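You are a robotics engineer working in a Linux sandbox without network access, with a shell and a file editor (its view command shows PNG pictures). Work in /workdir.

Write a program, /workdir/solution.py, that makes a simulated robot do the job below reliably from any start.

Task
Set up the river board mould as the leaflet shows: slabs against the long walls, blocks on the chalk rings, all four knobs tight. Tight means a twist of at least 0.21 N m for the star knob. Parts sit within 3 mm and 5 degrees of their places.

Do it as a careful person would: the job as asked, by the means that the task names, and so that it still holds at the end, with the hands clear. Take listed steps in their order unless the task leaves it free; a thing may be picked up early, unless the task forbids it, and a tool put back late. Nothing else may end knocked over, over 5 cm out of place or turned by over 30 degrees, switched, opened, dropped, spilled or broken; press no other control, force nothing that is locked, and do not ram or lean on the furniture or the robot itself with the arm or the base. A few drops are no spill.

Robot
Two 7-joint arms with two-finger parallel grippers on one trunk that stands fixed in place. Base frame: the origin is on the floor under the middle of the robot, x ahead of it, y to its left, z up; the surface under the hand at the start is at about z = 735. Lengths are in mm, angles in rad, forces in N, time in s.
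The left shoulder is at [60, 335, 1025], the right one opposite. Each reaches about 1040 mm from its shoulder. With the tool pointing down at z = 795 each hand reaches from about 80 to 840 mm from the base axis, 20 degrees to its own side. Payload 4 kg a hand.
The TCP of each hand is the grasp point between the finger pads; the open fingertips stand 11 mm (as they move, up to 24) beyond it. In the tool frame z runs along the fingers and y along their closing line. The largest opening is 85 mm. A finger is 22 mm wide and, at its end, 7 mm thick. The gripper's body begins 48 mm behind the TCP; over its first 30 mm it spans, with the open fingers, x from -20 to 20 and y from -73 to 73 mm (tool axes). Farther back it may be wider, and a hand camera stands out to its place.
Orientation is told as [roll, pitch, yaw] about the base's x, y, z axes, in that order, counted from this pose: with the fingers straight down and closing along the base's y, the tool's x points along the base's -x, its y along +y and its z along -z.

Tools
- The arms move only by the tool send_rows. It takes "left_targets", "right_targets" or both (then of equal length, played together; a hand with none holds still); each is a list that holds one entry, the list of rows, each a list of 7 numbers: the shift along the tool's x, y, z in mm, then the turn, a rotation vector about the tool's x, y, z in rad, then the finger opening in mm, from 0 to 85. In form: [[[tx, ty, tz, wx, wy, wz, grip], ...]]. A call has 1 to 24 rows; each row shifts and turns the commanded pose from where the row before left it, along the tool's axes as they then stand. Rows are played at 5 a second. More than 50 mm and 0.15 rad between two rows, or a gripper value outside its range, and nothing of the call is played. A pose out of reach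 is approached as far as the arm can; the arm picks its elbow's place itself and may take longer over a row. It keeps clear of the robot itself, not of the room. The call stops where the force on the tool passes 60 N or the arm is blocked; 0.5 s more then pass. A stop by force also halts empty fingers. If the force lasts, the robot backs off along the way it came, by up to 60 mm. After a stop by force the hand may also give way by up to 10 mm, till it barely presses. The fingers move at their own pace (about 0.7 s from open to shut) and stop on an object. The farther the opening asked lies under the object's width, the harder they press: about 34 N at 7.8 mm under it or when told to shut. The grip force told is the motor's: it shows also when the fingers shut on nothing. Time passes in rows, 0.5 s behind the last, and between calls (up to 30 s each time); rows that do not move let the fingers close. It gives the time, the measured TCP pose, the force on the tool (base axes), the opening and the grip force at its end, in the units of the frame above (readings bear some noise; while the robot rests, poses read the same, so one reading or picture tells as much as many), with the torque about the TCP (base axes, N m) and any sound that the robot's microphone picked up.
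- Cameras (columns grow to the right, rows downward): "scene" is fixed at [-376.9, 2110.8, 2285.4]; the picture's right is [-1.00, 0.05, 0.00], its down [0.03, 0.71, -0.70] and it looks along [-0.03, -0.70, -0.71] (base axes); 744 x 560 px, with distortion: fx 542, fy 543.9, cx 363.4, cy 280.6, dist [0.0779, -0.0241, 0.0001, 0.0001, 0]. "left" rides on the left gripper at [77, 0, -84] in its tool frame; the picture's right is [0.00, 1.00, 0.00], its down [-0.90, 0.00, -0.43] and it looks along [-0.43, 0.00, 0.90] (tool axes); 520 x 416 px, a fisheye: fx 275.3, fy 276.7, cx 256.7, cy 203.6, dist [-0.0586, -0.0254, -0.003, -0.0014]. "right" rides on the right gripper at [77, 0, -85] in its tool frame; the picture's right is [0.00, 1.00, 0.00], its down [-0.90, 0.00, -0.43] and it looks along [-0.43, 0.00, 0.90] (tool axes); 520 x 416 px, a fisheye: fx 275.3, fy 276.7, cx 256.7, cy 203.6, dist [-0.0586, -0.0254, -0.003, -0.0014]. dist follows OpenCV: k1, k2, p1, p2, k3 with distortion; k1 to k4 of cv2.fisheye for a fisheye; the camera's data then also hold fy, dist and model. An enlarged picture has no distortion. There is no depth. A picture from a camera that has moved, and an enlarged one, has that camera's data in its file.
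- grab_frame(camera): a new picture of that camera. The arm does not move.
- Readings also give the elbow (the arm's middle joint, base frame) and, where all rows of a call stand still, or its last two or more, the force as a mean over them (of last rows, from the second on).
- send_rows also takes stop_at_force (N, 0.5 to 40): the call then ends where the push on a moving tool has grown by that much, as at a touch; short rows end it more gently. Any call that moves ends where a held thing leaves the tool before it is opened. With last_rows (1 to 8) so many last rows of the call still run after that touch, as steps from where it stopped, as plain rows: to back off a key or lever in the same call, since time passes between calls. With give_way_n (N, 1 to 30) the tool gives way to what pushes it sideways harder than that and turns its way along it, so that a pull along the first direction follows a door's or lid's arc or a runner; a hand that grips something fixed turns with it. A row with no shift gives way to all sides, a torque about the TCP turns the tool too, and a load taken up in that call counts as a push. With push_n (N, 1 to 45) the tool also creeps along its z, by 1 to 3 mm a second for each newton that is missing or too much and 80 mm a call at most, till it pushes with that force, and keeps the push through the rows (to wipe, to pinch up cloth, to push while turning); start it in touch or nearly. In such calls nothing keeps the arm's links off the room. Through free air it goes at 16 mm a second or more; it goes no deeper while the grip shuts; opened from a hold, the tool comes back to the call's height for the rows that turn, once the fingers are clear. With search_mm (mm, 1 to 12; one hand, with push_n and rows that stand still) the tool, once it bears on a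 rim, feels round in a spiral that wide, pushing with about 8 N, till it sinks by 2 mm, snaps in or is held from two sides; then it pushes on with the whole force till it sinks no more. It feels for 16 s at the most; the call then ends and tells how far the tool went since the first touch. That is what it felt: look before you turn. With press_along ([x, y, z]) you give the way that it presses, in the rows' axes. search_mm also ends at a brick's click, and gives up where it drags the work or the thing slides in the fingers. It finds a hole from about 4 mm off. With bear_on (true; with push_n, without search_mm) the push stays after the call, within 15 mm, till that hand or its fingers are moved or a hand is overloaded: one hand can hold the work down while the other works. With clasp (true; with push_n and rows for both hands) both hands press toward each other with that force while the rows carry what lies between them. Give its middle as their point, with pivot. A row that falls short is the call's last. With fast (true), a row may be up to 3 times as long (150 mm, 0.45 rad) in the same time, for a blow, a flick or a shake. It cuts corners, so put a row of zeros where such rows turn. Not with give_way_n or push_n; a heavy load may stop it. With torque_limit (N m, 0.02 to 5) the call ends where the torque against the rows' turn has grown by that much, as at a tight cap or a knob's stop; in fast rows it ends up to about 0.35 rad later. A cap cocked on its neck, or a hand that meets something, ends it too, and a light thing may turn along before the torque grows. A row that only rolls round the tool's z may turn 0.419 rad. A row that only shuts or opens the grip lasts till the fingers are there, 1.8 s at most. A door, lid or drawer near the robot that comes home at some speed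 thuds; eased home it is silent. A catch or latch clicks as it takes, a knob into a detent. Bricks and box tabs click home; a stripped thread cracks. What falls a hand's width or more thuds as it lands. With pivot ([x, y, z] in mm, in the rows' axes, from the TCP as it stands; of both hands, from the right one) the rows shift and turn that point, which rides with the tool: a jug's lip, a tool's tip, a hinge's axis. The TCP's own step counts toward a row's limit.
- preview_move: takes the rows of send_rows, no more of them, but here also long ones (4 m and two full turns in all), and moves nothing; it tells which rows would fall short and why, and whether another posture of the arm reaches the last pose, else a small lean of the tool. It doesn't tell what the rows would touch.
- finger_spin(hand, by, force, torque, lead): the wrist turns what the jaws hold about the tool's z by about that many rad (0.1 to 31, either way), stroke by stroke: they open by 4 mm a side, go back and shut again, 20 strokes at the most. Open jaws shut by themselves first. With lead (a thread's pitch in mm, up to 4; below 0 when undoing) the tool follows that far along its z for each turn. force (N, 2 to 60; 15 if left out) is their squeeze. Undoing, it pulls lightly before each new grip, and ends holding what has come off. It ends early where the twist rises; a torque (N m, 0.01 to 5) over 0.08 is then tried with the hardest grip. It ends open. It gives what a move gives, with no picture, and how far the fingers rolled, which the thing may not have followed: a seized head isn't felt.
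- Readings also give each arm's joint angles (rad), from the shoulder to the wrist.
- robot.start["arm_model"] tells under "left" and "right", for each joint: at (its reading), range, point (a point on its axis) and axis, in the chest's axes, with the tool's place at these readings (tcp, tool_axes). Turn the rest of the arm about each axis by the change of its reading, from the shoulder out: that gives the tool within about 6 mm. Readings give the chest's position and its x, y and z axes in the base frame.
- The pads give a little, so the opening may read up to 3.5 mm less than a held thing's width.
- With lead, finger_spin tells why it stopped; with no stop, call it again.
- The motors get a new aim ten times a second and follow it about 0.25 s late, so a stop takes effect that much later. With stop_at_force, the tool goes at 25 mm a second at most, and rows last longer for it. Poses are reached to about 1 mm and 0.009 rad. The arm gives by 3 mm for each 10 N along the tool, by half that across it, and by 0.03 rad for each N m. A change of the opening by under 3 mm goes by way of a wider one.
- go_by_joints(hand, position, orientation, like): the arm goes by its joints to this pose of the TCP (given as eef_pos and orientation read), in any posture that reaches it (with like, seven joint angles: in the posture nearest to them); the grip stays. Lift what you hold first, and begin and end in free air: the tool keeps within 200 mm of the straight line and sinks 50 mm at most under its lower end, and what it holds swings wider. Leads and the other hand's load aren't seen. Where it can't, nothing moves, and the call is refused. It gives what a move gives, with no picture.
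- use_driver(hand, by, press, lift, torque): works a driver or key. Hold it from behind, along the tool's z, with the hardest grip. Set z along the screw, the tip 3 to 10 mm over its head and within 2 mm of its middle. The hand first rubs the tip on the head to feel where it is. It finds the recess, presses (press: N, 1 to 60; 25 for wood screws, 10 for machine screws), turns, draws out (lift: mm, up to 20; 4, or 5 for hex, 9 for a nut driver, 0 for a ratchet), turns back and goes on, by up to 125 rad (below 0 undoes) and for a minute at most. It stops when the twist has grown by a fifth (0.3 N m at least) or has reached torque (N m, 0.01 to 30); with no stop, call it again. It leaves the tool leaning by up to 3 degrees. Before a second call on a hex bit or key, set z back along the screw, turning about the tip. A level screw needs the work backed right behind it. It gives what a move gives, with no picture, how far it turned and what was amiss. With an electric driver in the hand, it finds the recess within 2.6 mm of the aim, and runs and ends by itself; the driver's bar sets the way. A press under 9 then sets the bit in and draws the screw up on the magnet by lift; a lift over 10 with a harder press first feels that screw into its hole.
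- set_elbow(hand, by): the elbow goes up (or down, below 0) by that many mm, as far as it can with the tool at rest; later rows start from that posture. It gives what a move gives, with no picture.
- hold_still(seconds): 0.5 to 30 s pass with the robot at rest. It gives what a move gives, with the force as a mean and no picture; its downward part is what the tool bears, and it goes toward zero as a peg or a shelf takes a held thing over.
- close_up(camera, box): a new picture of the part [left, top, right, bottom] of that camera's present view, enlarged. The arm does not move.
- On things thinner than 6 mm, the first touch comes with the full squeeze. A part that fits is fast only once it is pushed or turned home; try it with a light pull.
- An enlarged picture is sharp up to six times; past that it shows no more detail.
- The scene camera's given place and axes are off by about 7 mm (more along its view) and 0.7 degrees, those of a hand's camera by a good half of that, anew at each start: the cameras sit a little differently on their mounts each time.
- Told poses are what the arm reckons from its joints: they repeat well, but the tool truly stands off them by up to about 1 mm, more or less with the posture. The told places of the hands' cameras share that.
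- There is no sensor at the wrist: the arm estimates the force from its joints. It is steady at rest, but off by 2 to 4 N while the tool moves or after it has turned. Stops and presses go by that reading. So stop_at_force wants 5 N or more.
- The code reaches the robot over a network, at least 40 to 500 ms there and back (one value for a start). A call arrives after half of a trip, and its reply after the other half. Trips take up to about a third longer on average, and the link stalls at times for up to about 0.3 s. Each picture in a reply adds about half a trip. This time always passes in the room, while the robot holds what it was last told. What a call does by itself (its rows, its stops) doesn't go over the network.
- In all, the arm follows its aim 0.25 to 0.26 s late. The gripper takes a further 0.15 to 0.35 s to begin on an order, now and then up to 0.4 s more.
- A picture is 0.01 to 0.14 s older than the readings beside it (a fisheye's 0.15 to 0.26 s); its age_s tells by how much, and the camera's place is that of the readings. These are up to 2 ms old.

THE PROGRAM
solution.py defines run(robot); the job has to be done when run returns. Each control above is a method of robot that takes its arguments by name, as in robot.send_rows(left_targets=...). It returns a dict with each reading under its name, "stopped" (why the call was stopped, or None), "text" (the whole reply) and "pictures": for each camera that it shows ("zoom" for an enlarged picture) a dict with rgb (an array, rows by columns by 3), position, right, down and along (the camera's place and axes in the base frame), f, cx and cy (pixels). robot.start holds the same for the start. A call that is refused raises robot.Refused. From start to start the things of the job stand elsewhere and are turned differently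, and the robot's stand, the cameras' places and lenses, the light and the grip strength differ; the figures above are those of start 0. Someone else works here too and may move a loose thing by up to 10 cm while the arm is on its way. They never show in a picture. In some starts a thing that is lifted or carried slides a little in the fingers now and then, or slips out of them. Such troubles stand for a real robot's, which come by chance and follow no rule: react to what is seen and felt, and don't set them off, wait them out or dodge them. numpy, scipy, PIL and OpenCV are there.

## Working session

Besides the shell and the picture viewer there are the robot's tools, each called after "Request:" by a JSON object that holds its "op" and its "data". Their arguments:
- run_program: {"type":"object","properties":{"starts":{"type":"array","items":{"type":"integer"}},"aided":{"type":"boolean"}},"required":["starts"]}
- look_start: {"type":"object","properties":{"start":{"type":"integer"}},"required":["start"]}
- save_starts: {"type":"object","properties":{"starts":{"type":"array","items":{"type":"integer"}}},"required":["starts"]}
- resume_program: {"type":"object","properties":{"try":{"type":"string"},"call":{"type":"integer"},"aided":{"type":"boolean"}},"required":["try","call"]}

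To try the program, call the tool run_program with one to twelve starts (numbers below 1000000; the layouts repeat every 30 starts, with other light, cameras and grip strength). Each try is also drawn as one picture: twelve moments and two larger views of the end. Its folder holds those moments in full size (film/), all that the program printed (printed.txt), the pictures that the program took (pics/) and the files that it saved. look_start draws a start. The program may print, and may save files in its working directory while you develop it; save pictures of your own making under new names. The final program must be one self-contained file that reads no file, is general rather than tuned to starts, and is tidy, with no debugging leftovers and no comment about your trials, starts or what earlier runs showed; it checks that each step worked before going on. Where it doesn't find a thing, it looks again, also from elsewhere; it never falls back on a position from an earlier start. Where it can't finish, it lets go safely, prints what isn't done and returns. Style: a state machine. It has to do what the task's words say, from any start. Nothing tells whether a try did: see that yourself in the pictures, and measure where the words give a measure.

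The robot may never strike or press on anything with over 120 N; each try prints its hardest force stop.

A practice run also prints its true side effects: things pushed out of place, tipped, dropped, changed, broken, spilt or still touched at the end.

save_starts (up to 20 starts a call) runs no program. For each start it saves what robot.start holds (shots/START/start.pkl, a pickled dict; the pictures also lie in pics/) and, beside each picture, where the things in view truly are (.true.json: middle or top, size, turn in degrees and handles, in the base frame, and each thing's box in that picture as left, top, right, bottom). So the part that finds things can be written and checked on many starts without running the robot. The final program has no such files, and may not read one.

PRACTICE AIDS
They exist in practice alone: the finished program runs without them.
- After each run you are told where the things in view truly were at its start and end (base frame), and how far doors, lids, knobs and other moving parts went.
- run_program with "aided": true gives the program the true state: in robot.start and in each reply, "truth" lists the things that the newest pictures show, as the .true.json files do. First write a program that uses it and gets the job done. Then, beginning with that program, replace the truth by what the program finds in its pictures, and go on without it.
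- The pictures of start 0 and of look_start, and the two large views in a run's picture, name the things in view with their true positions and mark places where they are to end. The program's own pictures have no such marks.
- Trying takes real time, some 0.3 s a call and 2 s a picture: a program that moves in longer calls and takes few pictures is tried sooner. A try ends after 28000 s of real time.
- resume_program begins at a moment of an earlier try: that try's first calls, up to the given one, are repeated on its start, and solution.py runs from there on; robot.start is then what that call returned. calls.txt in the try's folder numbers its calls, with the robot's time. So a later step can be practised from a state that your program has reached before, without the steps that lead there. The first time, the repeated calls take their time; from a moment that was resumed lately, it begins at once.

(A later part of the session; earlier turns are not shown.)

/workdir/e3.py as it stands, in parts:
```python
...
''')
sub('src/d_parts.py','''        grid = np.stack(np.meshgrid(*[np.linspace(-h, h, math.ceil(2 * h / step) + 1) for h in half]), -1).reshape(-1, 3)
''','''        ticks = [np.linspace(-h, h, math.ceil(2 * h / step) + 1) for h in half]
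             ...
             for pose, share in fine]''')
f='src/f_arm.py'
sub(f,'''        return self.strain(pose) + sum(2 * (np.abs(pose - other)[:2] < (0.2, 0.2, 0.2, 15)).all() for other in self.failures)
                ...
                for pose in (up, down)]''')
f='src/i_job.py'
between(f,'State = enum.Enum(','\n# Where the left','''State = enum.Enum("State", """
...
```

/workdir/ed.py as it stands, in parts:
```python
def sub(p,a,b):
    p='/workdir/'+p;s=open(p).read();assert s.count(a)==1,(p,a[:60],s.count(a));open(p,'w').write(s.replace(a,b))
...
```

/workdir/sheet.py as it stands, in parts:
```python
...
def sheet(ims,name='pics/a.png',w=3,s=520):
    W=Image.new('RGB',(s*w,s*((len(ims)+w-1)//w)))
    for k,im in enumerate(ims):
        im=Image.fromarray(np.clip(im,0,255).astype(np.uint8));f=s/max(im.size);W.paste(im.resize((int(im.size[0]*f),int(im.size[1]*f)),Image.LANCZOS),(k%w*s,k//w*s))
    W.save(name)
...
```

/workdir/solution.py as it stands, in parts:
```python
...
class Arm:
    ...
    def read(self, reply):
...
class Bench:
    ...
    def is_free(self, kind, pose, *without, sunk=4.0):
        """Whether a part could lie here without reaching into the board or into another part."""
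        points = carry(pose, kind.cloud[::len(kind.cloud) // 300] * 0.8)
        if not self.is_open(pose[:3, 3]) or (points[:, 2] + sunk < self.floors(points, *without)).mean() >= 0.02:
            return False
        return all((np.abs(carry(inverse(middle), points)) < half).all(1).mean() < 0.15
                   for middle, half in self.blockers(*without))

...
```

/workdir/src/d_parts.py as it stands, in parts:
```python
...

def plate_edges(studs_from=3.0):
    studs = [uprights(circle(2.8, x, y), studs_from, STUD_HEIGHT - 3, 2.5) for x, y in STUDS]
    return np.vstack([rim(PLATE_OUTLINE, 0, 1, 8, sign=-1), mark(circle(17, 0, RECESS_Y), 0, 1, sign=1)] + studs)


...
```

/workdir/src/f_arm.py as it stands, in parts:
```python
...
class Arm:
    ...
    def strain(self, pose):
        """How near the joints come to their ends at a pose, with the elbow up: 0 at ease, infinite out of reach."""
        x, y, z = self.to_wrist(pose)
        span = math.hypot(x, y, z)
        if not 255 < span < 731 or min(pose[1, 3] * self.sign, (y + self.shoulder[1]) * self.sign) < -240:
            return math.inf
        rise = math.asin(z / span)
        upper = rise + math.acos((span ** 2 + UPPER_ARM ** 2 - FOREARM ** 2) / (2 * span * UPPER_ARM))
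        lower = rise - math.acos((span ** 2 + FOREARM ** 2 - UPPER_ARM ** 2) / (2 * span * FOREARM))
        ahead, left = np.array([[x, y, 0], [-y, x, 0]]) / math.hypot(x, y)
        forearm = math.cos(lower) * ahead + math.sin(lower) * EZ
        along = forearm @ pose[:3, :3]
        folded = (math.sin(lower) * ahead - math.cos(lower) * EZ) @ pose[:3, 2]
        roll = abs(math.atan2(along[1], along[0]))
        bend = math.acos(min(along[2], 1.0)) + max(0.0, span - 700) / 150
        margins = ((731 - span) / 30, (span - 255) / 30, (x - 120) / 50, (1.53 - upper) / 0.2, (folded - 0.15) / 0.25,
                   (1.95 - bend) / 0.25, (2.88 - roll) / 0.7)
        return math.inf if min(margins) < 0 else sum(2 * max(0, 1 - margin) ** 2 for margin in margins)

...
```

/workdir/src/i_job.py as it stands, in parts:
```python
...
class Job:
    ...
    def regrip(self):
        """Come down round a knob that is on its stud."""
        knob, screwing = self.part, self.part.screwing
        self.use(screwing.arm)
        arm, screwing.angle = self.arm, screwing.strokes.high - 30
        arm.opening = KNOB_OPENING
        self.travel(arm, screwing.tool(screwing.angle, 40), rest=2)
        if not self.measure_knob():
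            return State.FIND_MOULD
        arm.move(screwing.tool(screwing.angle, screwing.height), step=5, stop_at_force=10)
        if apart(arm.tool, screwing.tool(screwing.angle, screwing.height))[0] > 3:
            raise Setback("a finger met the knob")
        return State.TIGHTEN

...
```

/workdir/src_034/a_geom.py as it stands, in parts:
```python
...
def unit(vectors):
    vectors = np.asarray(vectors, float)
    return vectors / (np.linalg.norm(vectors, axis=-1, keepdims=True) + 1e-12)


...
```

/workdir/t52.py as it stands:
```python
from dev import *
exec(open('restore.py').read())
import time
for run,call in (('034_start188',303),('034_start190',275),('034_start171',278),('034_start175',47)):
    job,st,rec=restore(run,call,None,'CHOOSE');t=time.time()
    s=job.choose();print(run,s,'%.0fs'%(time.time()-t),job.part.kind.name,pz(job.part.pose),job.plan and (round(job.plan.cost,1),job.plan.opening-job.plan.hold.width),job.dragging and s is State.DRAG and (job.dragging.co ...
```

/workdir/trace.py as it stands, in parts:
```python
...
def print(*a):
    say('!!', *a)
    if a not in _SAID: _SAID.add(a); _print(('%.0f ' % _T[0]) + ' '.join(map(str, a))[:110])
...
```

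```bash
cd /workdir; cat > lint.py <<'E'
import ast,builtins,collections,symtable
s=open('solution.py').read();t=ast.parse(s)
use=collections.Counter();defs=set();attrs_set=set()
for n in ast.walk(t):
    if isinstance(n,ast.Name) and isinstance(n.ctx,ast.Load): use[n.id]+=1
    if isinstance(n,ast.Attribute):
        if isinstance(n.ctx,ast.Load): use[n.attr]+=1
        else: attrs_set.add(n.attr)
    if isinstance(n,(ast.FunctionDef,ast.ClassDef)): defs.add(n.name)
top=symtable.symtable(s,'s','exec');G={x.get_name() for x in top.get_symbols() if x.is_assigned() or x.is_imported() or x.is_namespace()}
states=s.split('State = enum.Enum("State", """')[1].split('"""')[0].lower().split()
print('unused',[d for d in sorted(defs|G|attrs_set) if not use[d] and d not in states])
def walk(tb):
    for x in tb.get_symbols():
        if x.is_global() and x.get_name() not in G and not hasattr(builtins,x.get_name()): print('undefined',tb.get_name(),x.get_name())
        if tb.get_type()=='function' and x.is_local() and not x.is_referenced() and x.get_name() not in ('_','self') and not any(x.get_name() in [y.get_name() for y in c.get_symbols() if y.is_free()] for c in tb.get_children()): print('unused local',tb.get_name(),x.get_name())
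    for c in tb.get_children(): walk(c)
walk(top)
print([x for x in states if x not in defs])
E
python lint.py; grep -n "#" solution.py | grep -v "# -----" ; grep -n "print(" solution.py; grep -n -i -E "trial|earlier run|start [0-9]|debug|open\(" solution.py
```

```text
unused ['__init__']
unused local placed pose
unused local uprights sign
unused local uprights weight
unused local uprights heights
unused local surface_points face
unused local genexpr .0
unused local genexpr .0
unused local fit_pose edges
unused local fit_pose blockers
unused local genexpr .0
unused local genexpr .0
unused local gripper_points step
unused local plate_edges studs_from
unused local is_red light
unused local is_walnut light
unused local is_blue light
unused local is_green light
unused local is_pine light
unused local is_grey light
unused local __init__ step
unused local settled side
unused local coloured colour
unused local share colour
unused local patches image
unused local patches width
unused local patches band
unused local patches best
unused local spots bearings
unused local white_of points
unused local bar_guesses ring
unused local bar_guesses best
unused local tumbled_guesses clouds
unused local tumbled_guesses images
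unused local genexpr .0
unused local best_fit prior
unused local best_fit reach
unused local best_fit known
unused local genexpr .0
unused local spun pose
unused local tipped_turns kind
unused local tipped_turns first
unused local nudged pose
unused local genexpr .0
unused local genexpr .0
unused local strain left
unused local genexpr .0
unused local genexpr .0
unused local wriggle bottom
unused local genexpr .0
unused local loose kind
unused local seated kind
unused local hemming surface
unused local open_slots filled
unused local genexpr .0
unused local goals kind
unused local blockers without
unused local relief without
unused local genexpr .0
unused local find_plate_again middle
unused local floors without
unused local genexpr .0
unused local genexpr .0
unused local lying kind
unused local lying floors
unused local fits options
unused local genexpr .0
unused local genexpr .0
unused local genexpr .0
unused local plan_drop foot
unused local genexpr .0
unused local genexpr .0
unused local genexpr .0
unused local genexpr .0
unused local plan_drag touch
unused local genexpr .0
unused local genexpr .0
unused local genexpr .0
unused local genexpr .0
unused local sweep sunk
unused local look_from yaw
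unused local look_from home
unused local genexpr .0
unused local look_round place
unused local look_round height
unused local look_round ahead
unused local survey sway
unused local choose rounds
unused local genexpr .0
unused local genexpr .0
unused local start_thread axis
unused local regrip knob
['done']
1830:# Where the left hand looks from: x and y from the plate's middle, height and yaw. The right hand mirrors them.
1855:            print(f"{state.name}: {trouble}")
2371:        print("Not done: " + ", ".join(undone) if undone else "The mould is set up.")
1321:    def is_open(self, place):
1332:        if not self.is_open(pose[:3, 3]) or (points[:, 2] + sunk < self.floors(points, *without)).mean() >= 0.02:
1391:            places = spaced([guess for guess in tumbled_guesses(kind, chart, self.parts) if self.is_open(guess[:3, 3])])
```

```bash
cd /workdir; grep -n "plate_edges(" src/*.py | cut -c1-140; cat > e4.py <<'E'
from ed import *
sub('src/f_arm.py','ahead, left = np.array([[x, y, 0], [-y, x, 0]]) / math.hypot(x, y)','ahead = unit([x, y, 0])')
sub('src/i_job.py','knob, screwing = self.part, self.part.screwing\n        self.use','screwing = self.part.screwing\n        self.use')
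sub('src/d_parts.py','def plate_edges(studs_from=3.0):','def plate_edges():')
sub('src/d_parts.py','studs_from, STUD','3.0, STUD')
E
python e4.py; python build.py; python t52.py | cut -c1-80
```

```text
src/d_parts.py:49:def plate_edges(studs_from=3.0):
src/e_find.py:98:        fits.append((*fit_mount(arm, plate_edges(), pose, views, (2, 1.5, 1.5, 1, 1, 1)), arm.mount))
src/g_bench.py:140:        return np.vstack([plate_edges()] + [moved_edges(wall.kind.body, inverse(self.plate) @ wall.pose, 0.3)
2384 lines
034_start188 State.DRAG 4s clamp bar [538.54 326.52 740.  ] yaw 2.77 up [ -0.   
034_start190 State.DRAG 4s clamp bar [426.23 470.45 740.  ] yaw -5.96 up [  0.  
034_start171 State.APPROACH 3s clamp bar [471.13 423.25 740.  ] yaw 6.87 up [  0
034_start175 State.APPROACH 2s long wall [441.26 176.74 773.  ] yaw -179.65 up [
```

Request:
{"op": "run_program", "data": {"starts": [200,201,202,203,204,205,206,207,208,209,210]}}

```text
start 200: the program ran to its end; ended at 1650 s after 749 calls; force stops 0; side effects: none; picture: runs/035_start200/film.png
truly, at the start (base frame, mm): long mould wall middle [540.0, 175.0, 773.0], turned 180.0 degrees; short mould wall middle [467.0, 311.0, 773.0], turned -4.0 degrees; live-edge walnut slab middle [560.0, -232.0, 764.0], turned 0.0 degrees; clamp bar middle [475.0, 387.0, 740.0], turned 8.0 degrees; long mould wall middle [540.0, 225.0, 773.0], turned 180.0 degrees; short mould wall middle [601.0, 273.0, 773.0], turned 0.0 degrees; live-edge walnut slab middle [560.0, -312.0, 764.0], turned 0.0 degrees; clamp bar middle [560.0, -381.0, 758.0], turned 0.0 degrees; hold-down block middle [464.0, 123.0, 762.0], turned 112.0 degrees; hold-down block middle [450.0, 42.0, 762.0], turned -90.0 degrees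; hold-down block middle [450.0, -16.0, 762.0], turned -90.0 degrees; hold-down block middle [434.0, -64.0, 762.0], turned -72.0 degrees; round spirit level middle [401.0, -159.0, 760.0], turned -46.0 degrees; star knob middle [391.0, 110.0, 763.0], turned 126.0 degrees; star knob middle [329.0, 33.0, 749.0], turned -78.0 degrees; star knob middle [373.0, -106.0, 763.0], turned 96.0 degrees
truly, at the end (base frame, mm): long mould wall middle [648.0, -5.0, 789.0], turned 90.0 degrees; short mould wall middle [578.0, -113.0, 789.0], turned 0.0 degrees; live-edge walnut slab middle [543.0, -4.0, 780.0], turned -91.0 degrees; clamp bar middle [580.0, 51.0, 814.0], turned 0.0 degrees; long mould wall middle [510.0, -4.0, 789.0], turned -91.0 degrees; short mould wall middle [580.0, 104.0, 789.0], turned 0.0 degrees; live-edge walnut slab middle [614.0, -4.0, 780.0], turned 90.0 degrees; clamp bar middle [579.0, -59.0, 814.0], turned 0.0 degrees; hold-down block middle [620.0, 51.0, 800.0], turned 99.0 degrees; hold-down block middle [620.0, -58.0, 800.0], turned -94.0 degrees; hold-down block middle [537.0, -59.0, 800.0], turned -107.0 degrees; hold-down block middle [537.0, 51.0, 800.0], turned -70.0 degrees; round spirit level middle [578.0, -156.0, 772.0], turned 70.0 degrees; star knob middle [511.0, 51.0, 829.0], turned 142.0 degrees; star knob middle [647.0, -59.0, 829.0], turned -128.0 degrees; star knob middle [511.0, -59.0, 829.0], turned -110.0 degrees
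The mould is set up.

start 201: the program ran to its end; ended at 1613 s after 701 calls; force stops 0; side effects: none; picture: runs/035_start201/film.png
truly, at the start (base frame, mm): long mould wall middle [510.0, 233.0, 773.0], turned -2.0 degrees; short mould wall middle [439.0, 323.0, 773.0], turned 0.0 degrees; live-edge walnut slab middle [560.0, -182.0, 764.0], turned 0.0 degrees; clamp bar middle [471.0, 424.0, 740.0], turned -173.0 degrees; long mould wall middle [540.0, 275.0, 773.0], turned -180.0 degrees; short mould wall middle [653.0, 344.0, 773.0], turned 37.0 degrees; live-edge walnut slab middle [560.0, -262.0, 764.0], turned 0.0 degrees; clamp bar middle [560.0, -331.0, 758.0], turned 0.0 degrees; hold-down block middle [450.0, 150.0, 762.0], turned -90.0 degrees; hold-down block middle [450.0, 92.0, 762.0], turned -90.0 degrees; hold-down block middle [428.0, 20.0, 762.0], turned 31.0 degrees; hold-down block middle [450.0, -24.0, 762.0], turned -90.0 degrees; round spirit level middle [362.0, -154.0, 760.0], turned -19.0 degrees; star knob middle [402.0, 152.0, 763.0], turned 132.0 degrees; star knob middle [404.0, 95.0, 763.0], turned -74.0 degrees; star knob middle [393.0, -41.0, 763.0], turned 175.0 degrees
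truly, at the end (base frame, mm): long mould wall middle [647.0, 46.0, 789.0], turned 90.0 degrees; short mould wall middle [578.0, -63.0, 789.0], turned 0.0 degrees; live-edge walnut slab middle [541.0, 47.0, 780.0], turned -90.0 degrees; clamp bar middle [580.0, 100.0, 814.0], turned 180.0 degrees; long mould wall middle [509.0, 46.0, 789.0], turned -90.0 degrees; short mould wall middle [579.0, 154.0, 789.0], turned 0.0 degrees; live-edge walnut slab middle [612.0, 47.0, 780.0], turned 89.0 degrees; clamp bar middle [578.0, -8.0, 814.0], turned 0.0 degrees; hold-down block middle [618.0, -8.0, 800.0], turned -99.0 degrees; hold-down block middle [536.0, -8.0, 800.0], turned -89.0 degrees; hold-down block middle [536.0, 102.0, 800.0], turned 29.0 degrees; hold-down block middle [620.0, 101.0, 800.0], turned -48.0 degrees; round spirit level middle [577.0, -106.0, 772.0], turned 159.0 degrees; star knob middle [511.0, 102.0, 829.0], turned 127.0 degrees; star knob middle [646.0, -9.0, 829.0], turned -123.0 degrees; star knob middle [510.0, -8.0, 829.0], turned -176.0 degrees
CARRY: the arm was stopped on its way
The mould is set up.

start 202: the program ran to its end; ended at 1850 s after 761 calls; force stops 0; side effects: none; picture: runs/035_start202/film.png
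truly, at the start (base frame, mm): long mould wall middle [490.0, 175.0, 773.0], turned -180.0 degrees; short mould wall middle [389.0, 273.0, 773.0], turned 0.0 degrees; live-edge walnut slab middle [510.0, -232.0, 764.0], turned 0.0 degrees; clamp bar middle [510.0, 325.0, 758.0], turned 0.0 degrees; long mould wall middle [490.0, 225.0, 773.0], turned -180.0 degrees; short mould wall middle [551.0, 273.0, 773.0], turned 0.0 degrees; live-edge walnut slab middle [510.0, -312.0, 764.0], turned 0.0 degrees; clamp bar middle [510.0, -381.0, 758.0], turned 0.0 degrees; hold-down block middle [400.0, 100.0, 762.0], turned -90.0 degrees; hold-down block middle [400.0, 42.0, 762.0], turned -90.0 degrees; hold-down block middle [396.0, -83.0, 762.0], turned 69.0 degrees; hold-down block middle [383.0, -189.0, 762.0], turned -104.0 degrees; round spirit level middle [360.0, -284.0, 760.0], turned 85.0 degrees; star knob middle [338.0, 95.0, 763.0], turned -90.0 degrees; star knob middle [290.0, -36.0, 749.0], turned 136.0 degrees; star knob middle [310.0, -87.0, 763.0], turned -34.0 degrees
truly, at the end (base frame, mm): long mould wall middle [595.0, -5.0, 789.0], turned 90.0 degrees; live-edge walnut slab middle [490.0, -4.0, 780.0], turned -90.0 degrees; clamp bar middle [527.0, 50.0, 814.0], turned 180.0 degrees; long mould wall middle [457.0, -5.0, 789.0], turned -90.0 degrees; short mould wall middle [527.0, 103.0, 789.0], turned 0.0 degrees; live-edge walnut slab middle [563.0, -4.0, 780.0], turned 90.0 degrees; hold-down block middle [485.0, 51.0, 800.0], turned -92.0 degrees; hold-down block middle [569.0, 50.0, 800.0], turned 71.0 degrees; round spirit level middle [360.0, -284.0, 760.0], turned 85.0 degrees; star knob middle [459.0, 51.0, 829.0], turned -100.0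 degrees; star knob middle [557.0, -2.0, 801.0], turned 140.0 degrees; blue work t-shirt middle [679.0, 502.0, 785.0], its own corners (two of the hem, then the upper outer ends) [[636.0, 403.0, 741.0], [654.0, 435.0, 740.0], [719.0, 405.0, 769.0], [704.0, 405.0, 743.0]], the middle of its top edge [700.0, 560.0, 818.0], 12% lying open; washing basket middle [685.0, 505.0, 777.0], turned -180.0 degrees; folded blue t-shirt middle [714.0, -574.0, 764.0], turned -89.0 degrees; folded blue t-shirt middle [731.0, -569.0, 744.0], turned -91.0 degrees
CARRY: the arm was stopped on its way
SPIN: the fingers did not close on the knob
REGRIP: the knob does not show on its stud
REGRIP: the knob does not show on its stud
REGRIP: the knob does not show on its stud
REGRIP: the knob does not show on its stud
Not done: spirit level, tightening the far left knob

start 203: the program ran to its end; ended at 1288 s after 652 calls; force stops 0; side effects: none; picture: runs/035_start203/film.png
truly, at the start (base frame, mm): long mould wall middle [540.0, 125.0, 773.0], turned -180.0 degrees; short mould wall middle [439.0, 223.0, 773.0], turned 0.0 degrees; live-edge walnut slab middle [560.0, -282.0, 764.0], turned 0.0 degrees; clamp bar middle [456.0, 330.0, 753.0], turned -46.0 degrees; long mould wall middle [540.0, 175.0, 773.0], turned -180.0 degrees; short mould wall middle [700.0, 224.0, 770.0], turned -175.0 degrees; live-edge walnut slab middle [560.0, -362.0, 764.0], turned 0.0 degrees; clamp bar middle [659.0, -431.0, 758.0], turned -176.0 degrees; hold-down block middle [450.0, 50.0, 762.0], turned -90.0 degrees; hold-down block middle [450.0, -8.0, 762.0], turned -90.0 degrees; hold-down block middle [450.0, -66.0, 762.0], turned -90.0 degrees; hold-down block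 middle [459.0, -139.0, 762.0], turned 130.0 degrees; round spirit level middle [396.0, -258.0, 760.0], turned 23.0 degrees; star knob middle [366.0, 36.0, 763.0], turned 124.0 degrees; star knob middle [383.0, -36.0, 763.0], turned -100.0 degrees; star knob middle [383.0, -99.0, 763.0], turned -171.0 degrees
truly, at the end (base frame, mm): long mould wall middle [650.0, -54.0, 789.0], turned 91.0 degrees; short mould wall middle [581.0, -162.0, 789.0], turned -180.0 degrees; live-edge walnut slab middle [617.0, -55.0, 780.0], turned 91.0 degrees; clamp bar middle [582.0, 0.0, 814.0], turned 0.0 degrees; long mould wall middle [513.0, -54.0, 789.0], turned -90.0 degrees; short mould wall middle [580.0, 54.0, 789.0], turned -180.0 degrees; live-edge walnut slab middle [545.0, -56.0, 780.0], turned -90.0 degrees; clamp bar middle [582.0, -110.0, 814.0], turned -180.0 degrees; hold-down block middle [625.0, -109.0, 800.0], turned -92.0 degrees; hold-down block middle [540.0, -110.0, 800.0], turned -89.0 degrees; round spirit level middle [581.0, -207.0, 772.0], turned 171.0 degrees; star knob middle [649.0, -110.0, 829.0], turned 111.0 degrees; star knob middle [649.0, 0.0, 829.0], turned -60.0 degrees; star knob middle [513.0, -110.0, 829.0], turned -59.0 degrees; star knob middle [513.0, 0.0, 829.0], turned 131.0 degrees; blue work t-shirt middle [729.0, 451.0, 785.0], its own corners (two of the hem, then the upper outer ends) [[686.0, 353.0, 741.0], [705.0, 385.0, 740.0], [769.0, 355.0, 769.0], [754.0, 355.0, 743.0]], the middle of its top edge [751.0, 510.0, 818.0], 12% lying open
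The mould is set up.

start 204: the program ran to its end; ended at 1618 s after 776 calls; force stops 0; side effects: none; picture: runs/035_start204/film.png
truly, at the start (base frame, mm): long mould wall middle [485.0, 124.0, 773.0], turned -3.0 degrees; short mould wall middle [440.0, 281.0, 773.0], turned -100.0 degrees; live-edge walnut slab middle [560.0, -282.0, 764.0], turned 0.0 degrees; clamp bar middle [560.0, 275.0, 758.0], turned 0.0 degrees; long mould wall middle [540.0, 175.0, 773.0], turned 180.0 degrees; short mould wall middle [608.0, 237.0, 773.0], turned 6.0 degrees; live-edge walnut slab middle [560.0, -362.0, 764.0], turned 0.0 degrees; clamp bar middle [463.0, -460.0, 754.0], turned -17.0 degrees; hold-down block middle [453.0, 74.0, 762.0], turned 137.0 degrees; hold-down block middle [450.0, -8.0, 762.0], turned -90.0 degrees; hold-down block middle [450.0, -66.0, 762.0], turned -90.0 degrees; hold-down block middle [450.0, -124.0, 762.0], turned -90.0 degrees; round spirit level middle [386.0, -312.0, 760.0], turned -47.0 degrees; star knob middle [388.0, 45.0, 763.0], turned -90.0 degrees; star knob middle [371.0, -9.0, 763.0], turned -101.0 degrees; star knob middle [397.0, -97.0, 763.0], turned -131.0 degrees
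truly, at the end (base frame, mm): long mould wall middle [509.0, -55.0, 789.0], turned -90.0 degrees; short mould wall middle [579.0, 54.0, 789.0], turned 1.0 degrees; live-edge walnut slab middle [614.0, -55.0, 780.0], turned 90.0 degrees; clamp bar middle [579.0, 1.0, 814.0], turned 0.0 degrees; long mould wall middle [647.0, -54.0, 789.0], turned 90.0 degrees; short mould wall middle [579.0, -162.0, 789.0], turned -179.0 degrees; live-edge walnut slab middle [541.0, -55.0, 780.0], turned -90.0 degrees; clamp bar middle [578.0, -109.0, 814.0], turned 0.0 degrees; hold-down block middle [621.0, -109.0, 800.0], turned -86.0 degrees; hold-down block middle [535.0, -108.0, 800.0], turned -88.0 degrees; round spirit level middle [577.0, -207.0, 772.0], turned 149.0 degrees; star knob middle [646.0, 0.0, 829.0], turned -109.0 degrees; star knob middle [645.0, -110.0, 829.0], turned -140.0 degrees; blue work t-shirt middle [729.0, 451.0, 785.0], its own corners (two of the hem, then the upper outer ends) [[686.0, 353.0, 741.0], [705.0, 385.0, 740.0], [769.0, 355.0, 769.0], [754.0, 355.0, 743.0]], the middle of its top edge [751.0, 510.0, 818.0], 12% lying open; washing basket middle [735.0, 455.0, 777.0], turned 180.0 degrees; folded blue t-shirt middle [764.0, -624.0, 764.0], turned -89.0 degrees
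INSERT: the long wall did not go down
INSERT: the long wall did not go down
The mould is set up.

start 205: the program ran to its end; ended at 1698 s after 685 calls; force stops 0; side effects: none; picture: runs/035_start205/film.png
truly, at the start (base frame, mm): long mould wall middle [392.0, 141.0, 773.0], turned -1.0 degrees; short mould wall middle [339.0, 223.0, 773.0], turned 0.0 degrees; live-edge walnut slab middle [460.0, -282.0, 764.0], turned 0.0 degrees; clamp bar middle [326.0, 315.0, 754.0], turned -153.0 degrees; long mould wall middle [440.0, 175.0, 773.0], turned -180.0 degrees; short mould wall middle [501.0, 223.0, 773.0], turned 0.0 degrees; live-edge walnut slab middle [460.0, -362.0, 764.0], turned 0.0 degrees; clamp bar middle [460.0, -431.0, 758.0], turned 0.0 degrees; hold-down block middle [316.0, 51.0, 762.0], turned 51.0 degrees; hold-down block middle [367.0, 0.0, 762.0], turned 112.0 degrees; hold-down block middle [337.0, -69.0, 762.0], turned 94.0 degrees; hold-down block middle [350.0, -124.0, 762.0], turned -90.0 degrees; round spirit level middle [321.0, -314.0, 760.0], turned -36.0 degrees; star knob middle [260.0, 90.0, 763.0], turned -28.0 degrees; star knob middle [236.0, 4.0, 749.0], turned 90.0 degrees; star knob middle [288.0, -87.0, 763.0], turned -90.0 degrees
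truly, at the end (base frame, mm): long mould wall middle [411.0, -57.0, 789.0], turned -90.0 degrees; short mould wall middle [479.0, -166.0, 789.0], turned 0.0 degrees; live-edge walnut slab middle [516.0, -57.0, 780.0], turned 90.0 degrees; clamp bar middle [480.0, -2.0, 814.0], turned 179.0 degrees; long mould wall middle [549.0, -58.0, 789.0], turned 90.0 degrees; short mould wall middle [480.0, 51.0, 789.0], turned 0.0 degrees; live-edge walnut slab middle [443.0, -56.0, 780.0], turned -90.0 degrees; clamp bar middle [480.0, -112.0, 814.0], turned 0.0 degrees; hold-down block middle [438.0, -111.0, 800.0], turned 111.0 degrees; hold-down block middle [523.0, -111.0, 800.0], turned 101.0 degrees; round spirit level middle [479.0, -209.0, 772.0], turned 162.0 degrees; star knob middle [548.0, -2.0, 829.0], turned 8.0 degrees; star knob middle [548.0, -112.0, 829.0], turned -121.0 degrees; star knob middle [412.0, -2.0, 829.0], turned 0.0 degrees; star knob middle [412.0, -112.0, 829.0], turned -127.0 degrees; blue work t-shirt middle [629.0, 452.0, 785.0], its own corners (two of the hem, then the upper outer ends) [[586.0, 353.0, 741.0], [604.0, 385.0, 740.0], [669.0, 355.0, 769.0], [654.0, 355.0, 743.0]], the middle of its top edge [650.0, 510.0, 818.0], 12% lying open
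GRASP: the fingers did not close on a knob
The mould is set up.

start 206: the program ran to its end; ended at 1386 s after 702 calls; force stops 0; side effects: none; picture: runs/035_start206/film.png
truly, at the start (base frame, mm): long mould wall middle [440.0, 125.0, 773.0], turned -180.0 degrees; short mould wall middle [339.0, 223.0, 773.0], turned 0.0 degrees; live-edge walnut slab middle [460.0, -282.0, 764.0], turned 0.0 degrees; clamp bar middle [373.0, 329.0, 753.0], turned 136.0 degrees; long mould wall middle [440.0, 175.0, 773.0], turned -180.0 degrees; short mould wall middle [501.0, 223.0, 773.0], turned 0.0 degrees; live-edge walnut slab middle [460.0, -362.0, 764.0], turned 0.0 degrees; clamp bar middle [500.0, -437.0, 758.0], turned 174.0 degrees; hold-down block middle [339.0, 85.0, 762.0], turned -23.0 degrees; hold-down block middle [350.0, -8.0, 762.0], turned -90.0 degrees; hold-down block middle [350.0, -66.0, 762.0], turned -90.0 degrees; hold-down block middle [350.0, -124.0, 762.0], turned -90.0 degrees; round spirit level middle [308.0, -354.0, 760.0], turned 18.0 degrees; star knob middle [270.0, 106.0, 763.0], turned 78.0 degrees; star knob middle [292.0, -6.0, 763.0], turned -20.0 degrees; star knob middle [303.0, -77.0, 763.0], turned -117.0 degrees
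truly, at the end (base frame, mm): long mould wall middle [410.0, -56.0, 789.0], turned -90.0 degrees; short mould wall middle [479.0, -163.0, 789.0], turned 0.0 degrees; live-edge walnut slab middle [442.0, -54.0, 780.0], turned -90.0 degrees; clamp bar middle [480.0, 1.0, 814.0], turned 179.0 degrees; long mould wall middle [547.0, -55.0, 789.0], turned 90.0 degrees; short mould wall middle [479.0, 53.0, 789.0], turned 0.0 degrees; live-edge walnut slab middle [515.0, -55.0, 780.0], turned 90.0 degrees; clamp bar middle [479.0, -110.0, 814.0], turned 180.0 degrees; hold-down block middle [522.0, 1.0, 800.0], turned -19.0 degrees; hold-down block middle [522.0, -109.0, 800.0], turned -92.0 degrees; hold-down block middle [436.0, -109.0, 800.0], turned -88.0 degrees; hold-down block middle [437.0, 0.0, 800.0], turned -88.0 degrees; round spirit level middle [478.0, -207.0, 772.0], turned -135.0 degrees; star knob middle [547.0, -110.0, 829.0], turned 116.0 degrees; star knob middle [411.0, -110.0, 829.0], turned -17.0 degrees; star knob middle [410.0, 0.0, 829.0], turned -64.0 degrees
CARRY: the arm was stopped on its way
The mould is set up.

start 207: the program ran to its end; ended at 1780 s after 813 calls; force stops 0; side effects: none; picture: runs/035_start207/film.png
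truly, at the start (base frame, mm): long mould wall middle [440.0, 125.0, 773.0], turned 180.0 degrees; short mould wall middle [348.0, 271.0, 773.0], turned 94.0 degrees; live-edge walnut slab middle [460.0, -282.0, 764.0], turned 0.0 degrees; clamp bar middle [554.0, 316.0, 740.0], turned 179.0 degrees; long mould wall middle [440.0, 175.0, 773.0], turned 180.0 degrees; short mould wall middle [552.0, 224.0, 773.0], turned 163.0 degrees; live-edge walnut slab middle [460.0, -362.0, 764.0], turned 0.0 degrees; clamp bar middle [434.0, -433.0, 758.0], turned -1.0 degrees; hold-down block middle [366.0, 58.0, 762.0], turned -25.0 degrees; hold-down block middle [350.0, -8.0, 762.0], turned -90.0 degrees; hold-down block middle [332.0, -55.0, 762.0], turned 131.0 degrees; hold-down block middle [360.0, -127.0, 762.0], turned -44.0 degrees; round spirit level middle [317.0, -251.0, 760.0], turned -91.0 degrees; star knob middle [288.0, 45.0, 763.0], turned -90.0 degrees; star knob middle [270.0, -13.0, 763.0], turned -170.0 degrees; star knob middle [288.0, -87.0, 763.0], turned -90.0 degrees
truly, at the end (base frame, mm): long mould wall middle [414.0, -52.0, 789.0], turned -91.0 degrees; short mould wall middle [482.0, -162.0, 789.0], turned 179.0 degrees; live-edge walnut slab middle [447.0, -53.0, 780.0], turned -91.0 degrees; clamp bar middle [483.0, -109.0, 814.0], turned 180.0 degrees; long mould wall middle [552.0, -55.0, 789.0], turned 90.0 degrees; short mould wall middle [485.0, 55.0, 789.0], turned 179.0 degrees; live-edge walnut slab middle [520.0, -53.0, 780.0], turned 90.0 degrees; clamp bar middle [484.0, 1.0, 814.0], turned 180.0 degrees; hold-down block middle [526.0, -108.0, 800.0], turned -4.0 degrees; hold-down block middle [440.0, -108.0, 800.0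], turned -111.0 degrees; hold-down block middle [526.0, 3.0, 800.0], turned 122.0 degrees; hold-down block middle [442.0, 3.0, 800.0], turned -48.0 degrees; round spirit level middle [481.0, -206.0, 772.0], turned 71.0 degrees; star knob middle [415.0, -108.0, 829.0], turned -78.0 degrees; star knob middle [416.0, 2.0, 829.0], turned -126.0 degrees; star knob middle [552.0, 1.0, 829.0], turned -59.0 degrees
ALIGN: the slab cannot be put down as it is held
ALIGN: the slab cannot be put down as it is held
CARRY: the arm was stopped on its way
The mould is set up.

start 208: the program ran to its end; ended at 1598 s after 725 calls; force stops 0; side effects: none; picture: runs/035_start208/film.png
truly, at the start (base frame, mm): long mould wall middle [540.0, 225.0, 773.0], turned -180.0 degrees; short mould wall middle [439.0, 323.0, 773.0], turned 0.0 degrees; live-edge walnut slab middle [560.0, -182.0, 764.0], turned 0.0 degrees; clamp bar middle [508.0, 437.0, 752.0], turned -65.0 degrees; long mould wall middle [540.0, 275.0, 773.0], turned -180.0 degrees; short mould wall middle [601.0, 323.0, 773.0], turned 0.0 degrees; live-edge walnut slab middle [560.0, -262.0, 764.0], turned 0.0 degrees; clamp bar middle [560.0, -331.0, 758.0], turned 0.0 degrees; hold-down block middle [450.0, 150.0, 762.0], turned -90.0 degrees; hold-down block middle [450.0, 92.0, 762.0], turned -90.0 degrees; hold-down block middle [450.0, 34.0, 762.0], turned -90.0 degrees; hold-down block middle [450.0, -24.0, 762.0], turned -90.0 degrees; round spirit level middle [363.0, 195.0, 760.0], turned -127.0 degrees; star knob middle [388.0, 145.0, 763.0], turned -90.0 degrees; star knob middle [388.0, 79.0, 763.0], turned -90.0 degrees; star knob middle [420.0, -81.0, 763.0], turned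 9.0 degrees
truly, at the end (base frame, mm): long mould wall middle [646.0, 46.0, 789.0], turned 89.0 degrees; short mould wall middle [576.0, -62.0, 789.0], turned 0.0 degrees; live-edge walnut slab middle [541.0, 47.0, 780.0], turned -90.0 degrees; clamp bar middle [578.0, 102.0, 814.0], turned -1.0 degrees; long mould wall middle [509.0, 47.0, 789.0], turned -90.0 degrees; short mould wall middle [580.0, 155.0, 789.0], turned -1.0 degrees; live-edge walnut slab middle [614.0, 46.0, 780.0], turned 89.0 degrees; clamp bar middle [577.0, -7.0, 814.0], turned -1.0 degrees; hold-down block middle [619.0, -9.0, 800.0], turned -92.0 degrees; hold-down block middle [535.0, -8.0, 800.0], turned -96.0 degrees; hold-down block middle [536.0, 102.0, 800.0], turned -90.0 degrees; round spirit level middle [576.0, -105.0, 772.0], turned 38.0 degrees; star knob middle [645.0, -9.0, 829.0], turned -130.0 degrees; star knob middle [509.0, -7.0, 829.0], turned -73.0 degrees; star knob middle [510.0, 103.0, 829.0], turned 55.0 degrees; star knob middle [646.0, 101.0, 829.0], turned -108.0 degrees
ALIGN: the arm was stopped on its way
The mould is set up.

start 209: the program ran to its end; ended at 1655 s after 766 calls; force stops 0; side effects: none; picture: runs/035_start209/film.png
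truly, at the start (base frame, mm): long mould wall middle [590.0, 175.0, 773.0], turned -180.0 degrees; short mould wall middle [489.0, 273.0, 773.0], turned 0.0 degrees; live-edge walnut slab middle [610.0, -232.0, 764.0], turned 0.0 degrees; clamp bar middle [610.0, 325.0, 758.0], turned 0.0 degrees; long mould wall middle [590.0, 225.0, 773.0], turned -180.0 degrees; short mould wall middle [651.0, 273.0, 773.0], turned 0.0 degrees; live-edge walnut slab middle [610.0, -312.0, 764.0], turned 0.0 degrees; clamp bar middle [610.0, -381.0, 758.0], turned 0.0 degrees; hold-down block middle [508.0, 131.0, 762.0], turned 71.0 degrees; hold-down block middle [500.0, 42.0, 762.0], turned -90.0 degrees; hold-down block middle [492.0, 1.0, 762.0], turned 28.0 degrees; hold-down block middle [500.0, -74.0, 762.0], turned -90.0 degrees; round spirit level middle [432.0, -271.0, 760.0], turned 48.0 degrees; star knob middle [449.0, 111.0, 763.0], turned -159.0 degrees; star knob middle [456.0, 48.0, 763.0], turned 1.0 degrees; star knob middle [438.0, -37.0, 763.0], turned -90.0 degrees
truly, at the end (base frame, mm): long mould wall middle [698.0, -5.0, 789.0], turned 90.0 degrees; short mould wall middle [629.0, -114.0, 789.0], turned -180.0 degrees; live-edge walnut slab middle [666.0, -6.0, 780.0], turned 90.0 degrees; clamp bar middle [630.0, 49.0, 814.0], turned 0.0 degrees; long mould wall middle [561.0, -6.0, 789.0], turned -91.0 degrees; short mould wall middle [631.0, 102.0, 789.0], turned 0.0 degrees; live-edge walnut slab middle [593.0, -5.0, 780.0], turned -90.0 degrees; clamp bar middle [629.0, -60.0, 814.0], turned 0.0 degrees; hold-down block middle [587.0, 50.0, 800.0], turned 64.0 degrees; hold-down block middle [672.0, 49.0, 800.0], turned -49.0 degrees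; hold-down block middle [670.0, -61.0, 800.0], turned -14.0 degrees; hold-down block middle [587.0, -59.0, 800.0], turned -96.0 degrees; round spirit level middle [628.0, -157.0, 772.0], turned -140.0 degrees; star knob middle [562.0, 50.0, 829.0], turned -167.0 degrees; star knob middle [698.0, 49.0, 829.0], turned 10.0 degrees; star knob middle [561.0, -60.0, 829.0], turned -65.0 degrees
INSERT: the long wall did not go down
CARRY: the arm was stopped on its way
CARRY: the arm was stopped on its way
The mould is set up.

start 210: the program ran to its end; ended at 1702 s after 695 calls; force stops 0; side effects: none; picture: runs/035_start210/film.png
truly, at the start (base frame, mm): long mould wall middle [540.0, 125.0, 773.0], turned -180.0 degrees; short mould wall middle [439.0, 223.0, 773.0], turned 0.0 degrees; live-edge walnut slab middle [560.0, -282.0, 764.0], turned 0.0 degrees; clamp bar middle [560.0, 275.0, 758.0], turned 0.0 degrees; long mould wall middle [540.0, 175.0, 773.0], turned -180.0 degrees; short mould wall middle [589.0, 218.0, 773.0], turned 12.0 degrees; live-edge walnut slab middle [560.0, -362.0, 764.0], turned 0.0 degrees; clamp bar middle [560.0, -431.0, 758.0], turned 0.0 degrees; hold-down block middle [450.0, 50.0, 762.0], turned -90.0 degrees; hold-down block middle [446.0, 6.0, 762.0], turned 48.0 degrees; hold-down block middle [450.0, -66.0, 762.0], turned -90.0 degrees; hold-down block middle [450.0, -124.0, 762.0], turned -90.0 degrees; round spirit level middle [341.0, 135.0, 751.0], turned -90.0 degrees; star knob middle [371.0, 50.0, 763.0], turned 37.0 degrees; star knob middle [388.0, -21.0, 763.0], turned -90.0 degrees; star knob middle [408.0, -139.0, 763.0], turned 176.0 degrees
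truly, at the end (base frame, mm): long mould wall middle [510.0, -56.0, 789.0], turned -90.0 degrees; short mould wall middle [580.0, -164.0, 789.0], turned -180.0 degrees; live-edge walnut slab middle [542.0, -55.0, 780.0], turned -90.0 degrees; clamp bar middle [580.0, -1.0, 814.0], turned 0.0 degrees; long mould wall middle [648.0, -56.0, 789.0], turned 90.0 degrees; short mould wall middle [579.0, 52.0, 789.0], turned 0.0 degrees; live-edge walnut slab middle [613.0, -55.0, 780.0], turned 90.0 degrees; clamp bar middle [578.0, -111.0, 814.0], turned 0.0 degrees; hold-down block middle [620.0, 1.0, 800.0], turned -95.0 degrees; hold-down block middle [620.0, -110.0, 800.0], turned 92.0 degrees; hold-down block middle [537.0, -110.0, 800.0], turned -89.0 degrees; hold-down block middle [538.0, 0.0, 800.0], turned -88.0 degrees; round spirit level middle [579.0, -208.0, 772.0], turned -3.0 degrees; star knob middle [647.0, -1.0, 829.0], turned 126.0 degrees; star knob middle [511.0, -110.0, 829.0], turned -67.0 degrees; star knob middle [511.0, 0.0, 829.0], turned -120.0 degrees
The mould is set up.
```

```bash
cd /workdir; ls runs/035_start202 runs/035_start202/film; ls runs/035_start202/pics | tail -30 | tr '\n' ' '; cat runs/035_start202/printed.txt; tail -75 runs/035_start202/calls.txt | cut -c1-150
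```

```text
runs/035_start202:
calls.txt
film
film.png
pics
printed.txt
solution.py

runs/035_start202/film:
00_0s.png
01_45s.png
02_146s.png
03_215s.png
04_301s.png
05_420s.png
06_641s.png
07_887s.png
08_1097s.png
09_1311s.png
10_1643s.png
11_1850s.png
776_zoom.json 776_zoom.png 785_right.json 785_right.png 786_zoom.json 786_zoom.png 788_right.json 788_right.png 789_zoom.json 789_zoom.png 797_right.json 797_right.png 798_zoom.json 798_zoom.png 800_right.json 800_right.png 801_zoom.json 801_zoom.png 806_right.json 806_right.png 807_zoom.json 807_zoom.png 811_right.json 811_right.png 812_zoom.json 812_zoom.png 816_right.json 816_right.png 817_zoom.json 817_zoom.png CARRY: the arm was stopped on its way
SPIN: the fingers did not close on the knob
REGRIP: the knob does not show on its stud
REGRIP: the knob does not show on its stud
REGRIP: the knob does not show on its stud
REGRIP: the knob does not show on its stud
Not done: spirit level, tightening the far left knob
687 1722.3 s send_rows
688 1722.4 s close_up
689 1727.8 s send_rows
690 1727.9 s close_up
691 1736.3 s send_rows
692 1736.4 s close_up
693 1742.9 s send_rows
694 1743.0 s close_up
695 1744.9 s send_rows
696 1748.0 s send_rows
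697 1749.4 s send_rows
698 1749.5 s close_up
699 1751.3 s send_rows
700 1756.7 s send_rows
701 1759.0 s send_rows
702 1759.1 s grab_frame
703 1759.3 s close_up
704 1761.4 s send_rows
705 1761.6 s grab_frame
706 1761.8 s close_up
707 1763.1 s send_rows
708 1765.1 s send_rows
709 1777.1 s send_rows
710 1782.4 s send_rows
711 1783.6 s send_rows
712 1786.9 s send_rows
713 1788.1 s send_rows
714 1788.9 s send_rows
715 1790.8 s send_rows
716 1794.0 s send_rows
717 1794.1 s grab_frame
718 1794.3 s close_up
719 1797.2 s send_rows
720 1798.0 s send_rows
721 1799.3 s send_rows
722 1800.4 s send_rows
723 1801.8 s send_rows
724 1803.3 s send_rows
725 1805.3 s send_rows
726 1807.1 s send_rows
727 1807.3 s grab_frame
728 1807.4 s close_up
729 1810.8 s send_rows
730 1810.9 s grab_frame
731 1811.1 s close_up
732 1813.9 s send_rows
733 1814.7 s send_rows
734 1815.8 s send_rows
735 1817.2 s send_rows
736 1819.2 s send_rows
737 1820.4 s send_rows
738 1822.2 s send_rows
739 1822.5 s grab_frame
740 1822.6 s close_up
741 1826.3 s send_rows
742 1826.4 s grab_frame
743 1826.6 s close_up
744 1827.8 s send_rows
745 1829.1 s send_rows
746 1831.7 s send_rows
747 1831.8 s grab_frame
748 1832.0 s close_up
749 1833.2 s send_rows
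750 1834.4 s send_rows
751 1837.1 s send_rows
752 1837.2 s grab_frame
753 1837.4 s close_up
754 1838.6 s send_rows
755 1839.9 s send_rows
756 1842.5 s send_rows
757 1842.6 s grab_frame
758 1842.8 s close_up
759 1844.0 s send_rows
760 1845.2 s send_rows
761 1849.7 s send_rows
```

View /workdir/runs/035_start202/film.png

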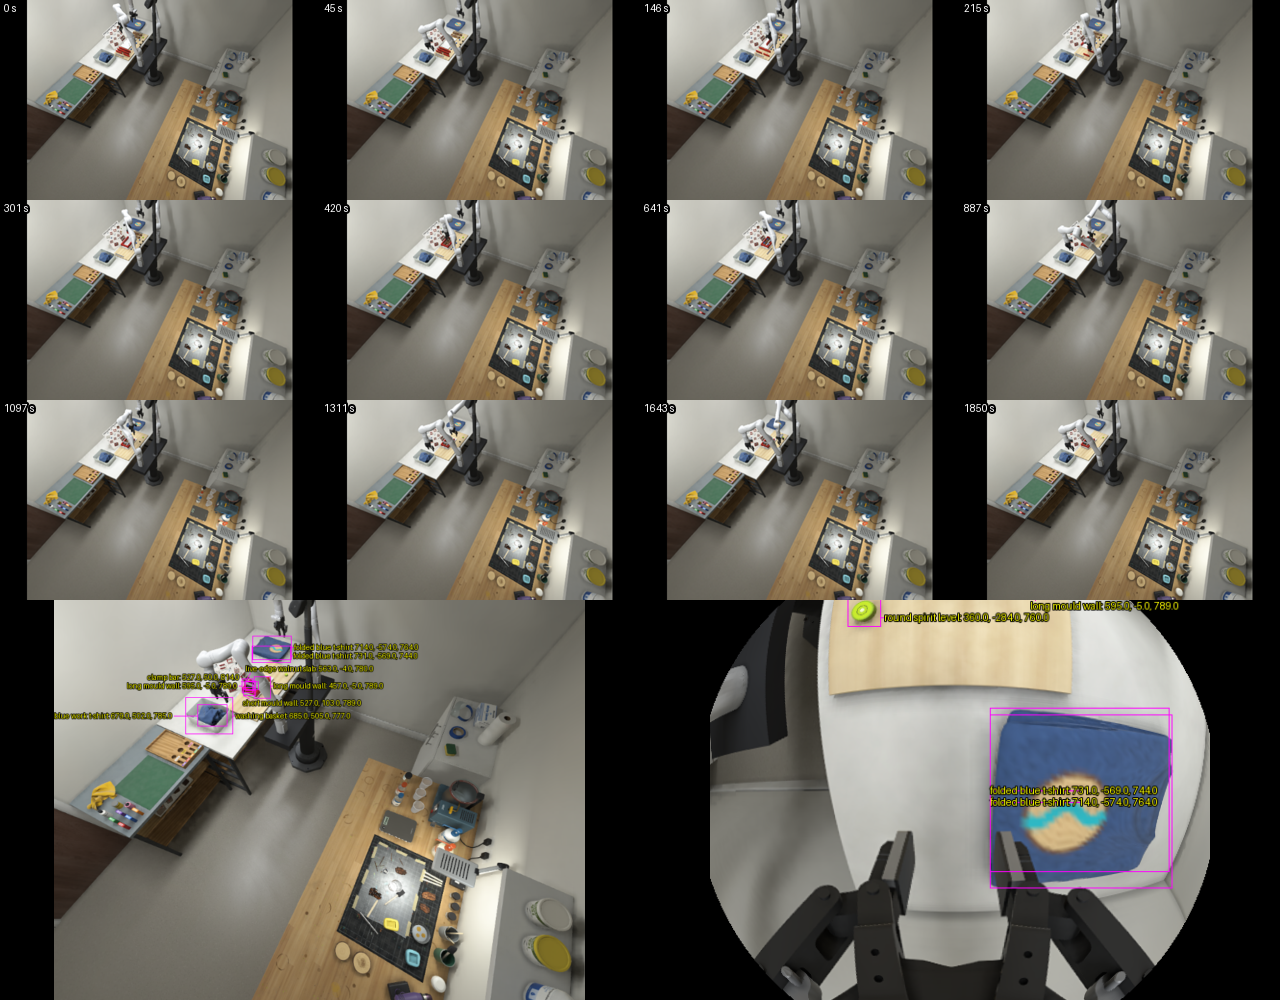

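```bash
cd /workdir; ls runs/035_start202/pics | grep png | tail -32 | tr '\n' ' '; cat sheet.py; cat runs/035_start202/pics/776_zoom.json | head -c 700
```

```text
671_zoom.png 673_right.png 674_zoom.png 724_right.png 725_zoom.png 728_zoom.png 742_zoom.png 745_zoom.png 747_zoom.png 750_zoom.png 752_zoom.png 756_zoom.png 760_right.png 761_zoom.png 763_right.png 764_zoom.png 775_right.png 776_zoom.png 785_right.png 786_zoom.png 788_right.png 789_zoom.png 797_right.png 798_zoom.png 800_right.png 801_zoom.png 806_right.png 807_zoom.png 811_right.png 812_zoom.png 816_right.png 817_zoom.png import pickle,sys,numpy as np,cv2
from PIL import Image
def sheet(ims,name='pics/a.png',w=3,s=520):
    W=Image.new('RGB',(s*w,s*((len(ims)+w-1)//w)))
    for k,im in enumerate(ims):
        im=Image.fromarray(np.clip(im,0,255).astype(np.uint8));f=s/max(im.size);W.paste(im.resize((int(im.size[0]*f),int(im.size[1]*f)),Image.LANCZOS),(k%w*s,k//w*s))
    W.save(name)
if __name__=='__main__':
    L=pickle.load(open(sys.argv[1]+'/log.pkl','rb'))
    if len(sys.argv)<3: print([(i,l['tag']) for i,l in enumerate(L)])
    else:
        ix=eval(sys.argv[2]);w=int(sys.argv[3]) if len(sys.argv)>3 else 3
        sheet([cv2.putText(np.array(L[i]['cam']['rgb']),str(i),(5,20),0,.7,(255,0,255),2) for i in ix],w=w,s=int(sys.argv[4]) if len(sys.argv)>4 else 520)
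{"position": [383.9, 73.2, 974.3], "right": [0.2837, 0.9589, -0.004], "down": [0.8656, -0.2543, 0.4316], "along": [0.4128, -0.1258, -0.9021], "f": 934.2, "cx": 260.6, "cy": 203.4, "age_s": 0.239}
```

```bash
cd /workdir; cat > pp.py <<'E'
import sys,glob,cv2,numpy as np
from PIL import Image
from sheet import sheet
run=sys.argv[1];ims=[]
for n in eval(sys.argv[2]):
    f=glob.glob(f'runs/{run}/pics/{n:03d}_*.png')[0];ims.append(cv2.putText(np.array(Image.open(f).convert('RGB')),str(n),(5,25),0,.9,(255,0,255),2))
sheet(ims,w=int(sys.argv[3]),s=int(sys.argv[4]))
E
python pp.py 035_start202 "[728,742,745,747,750,752,756,760,761,763,764,775,776,786,798,817]" 4 400
```

```text
(no output)
```

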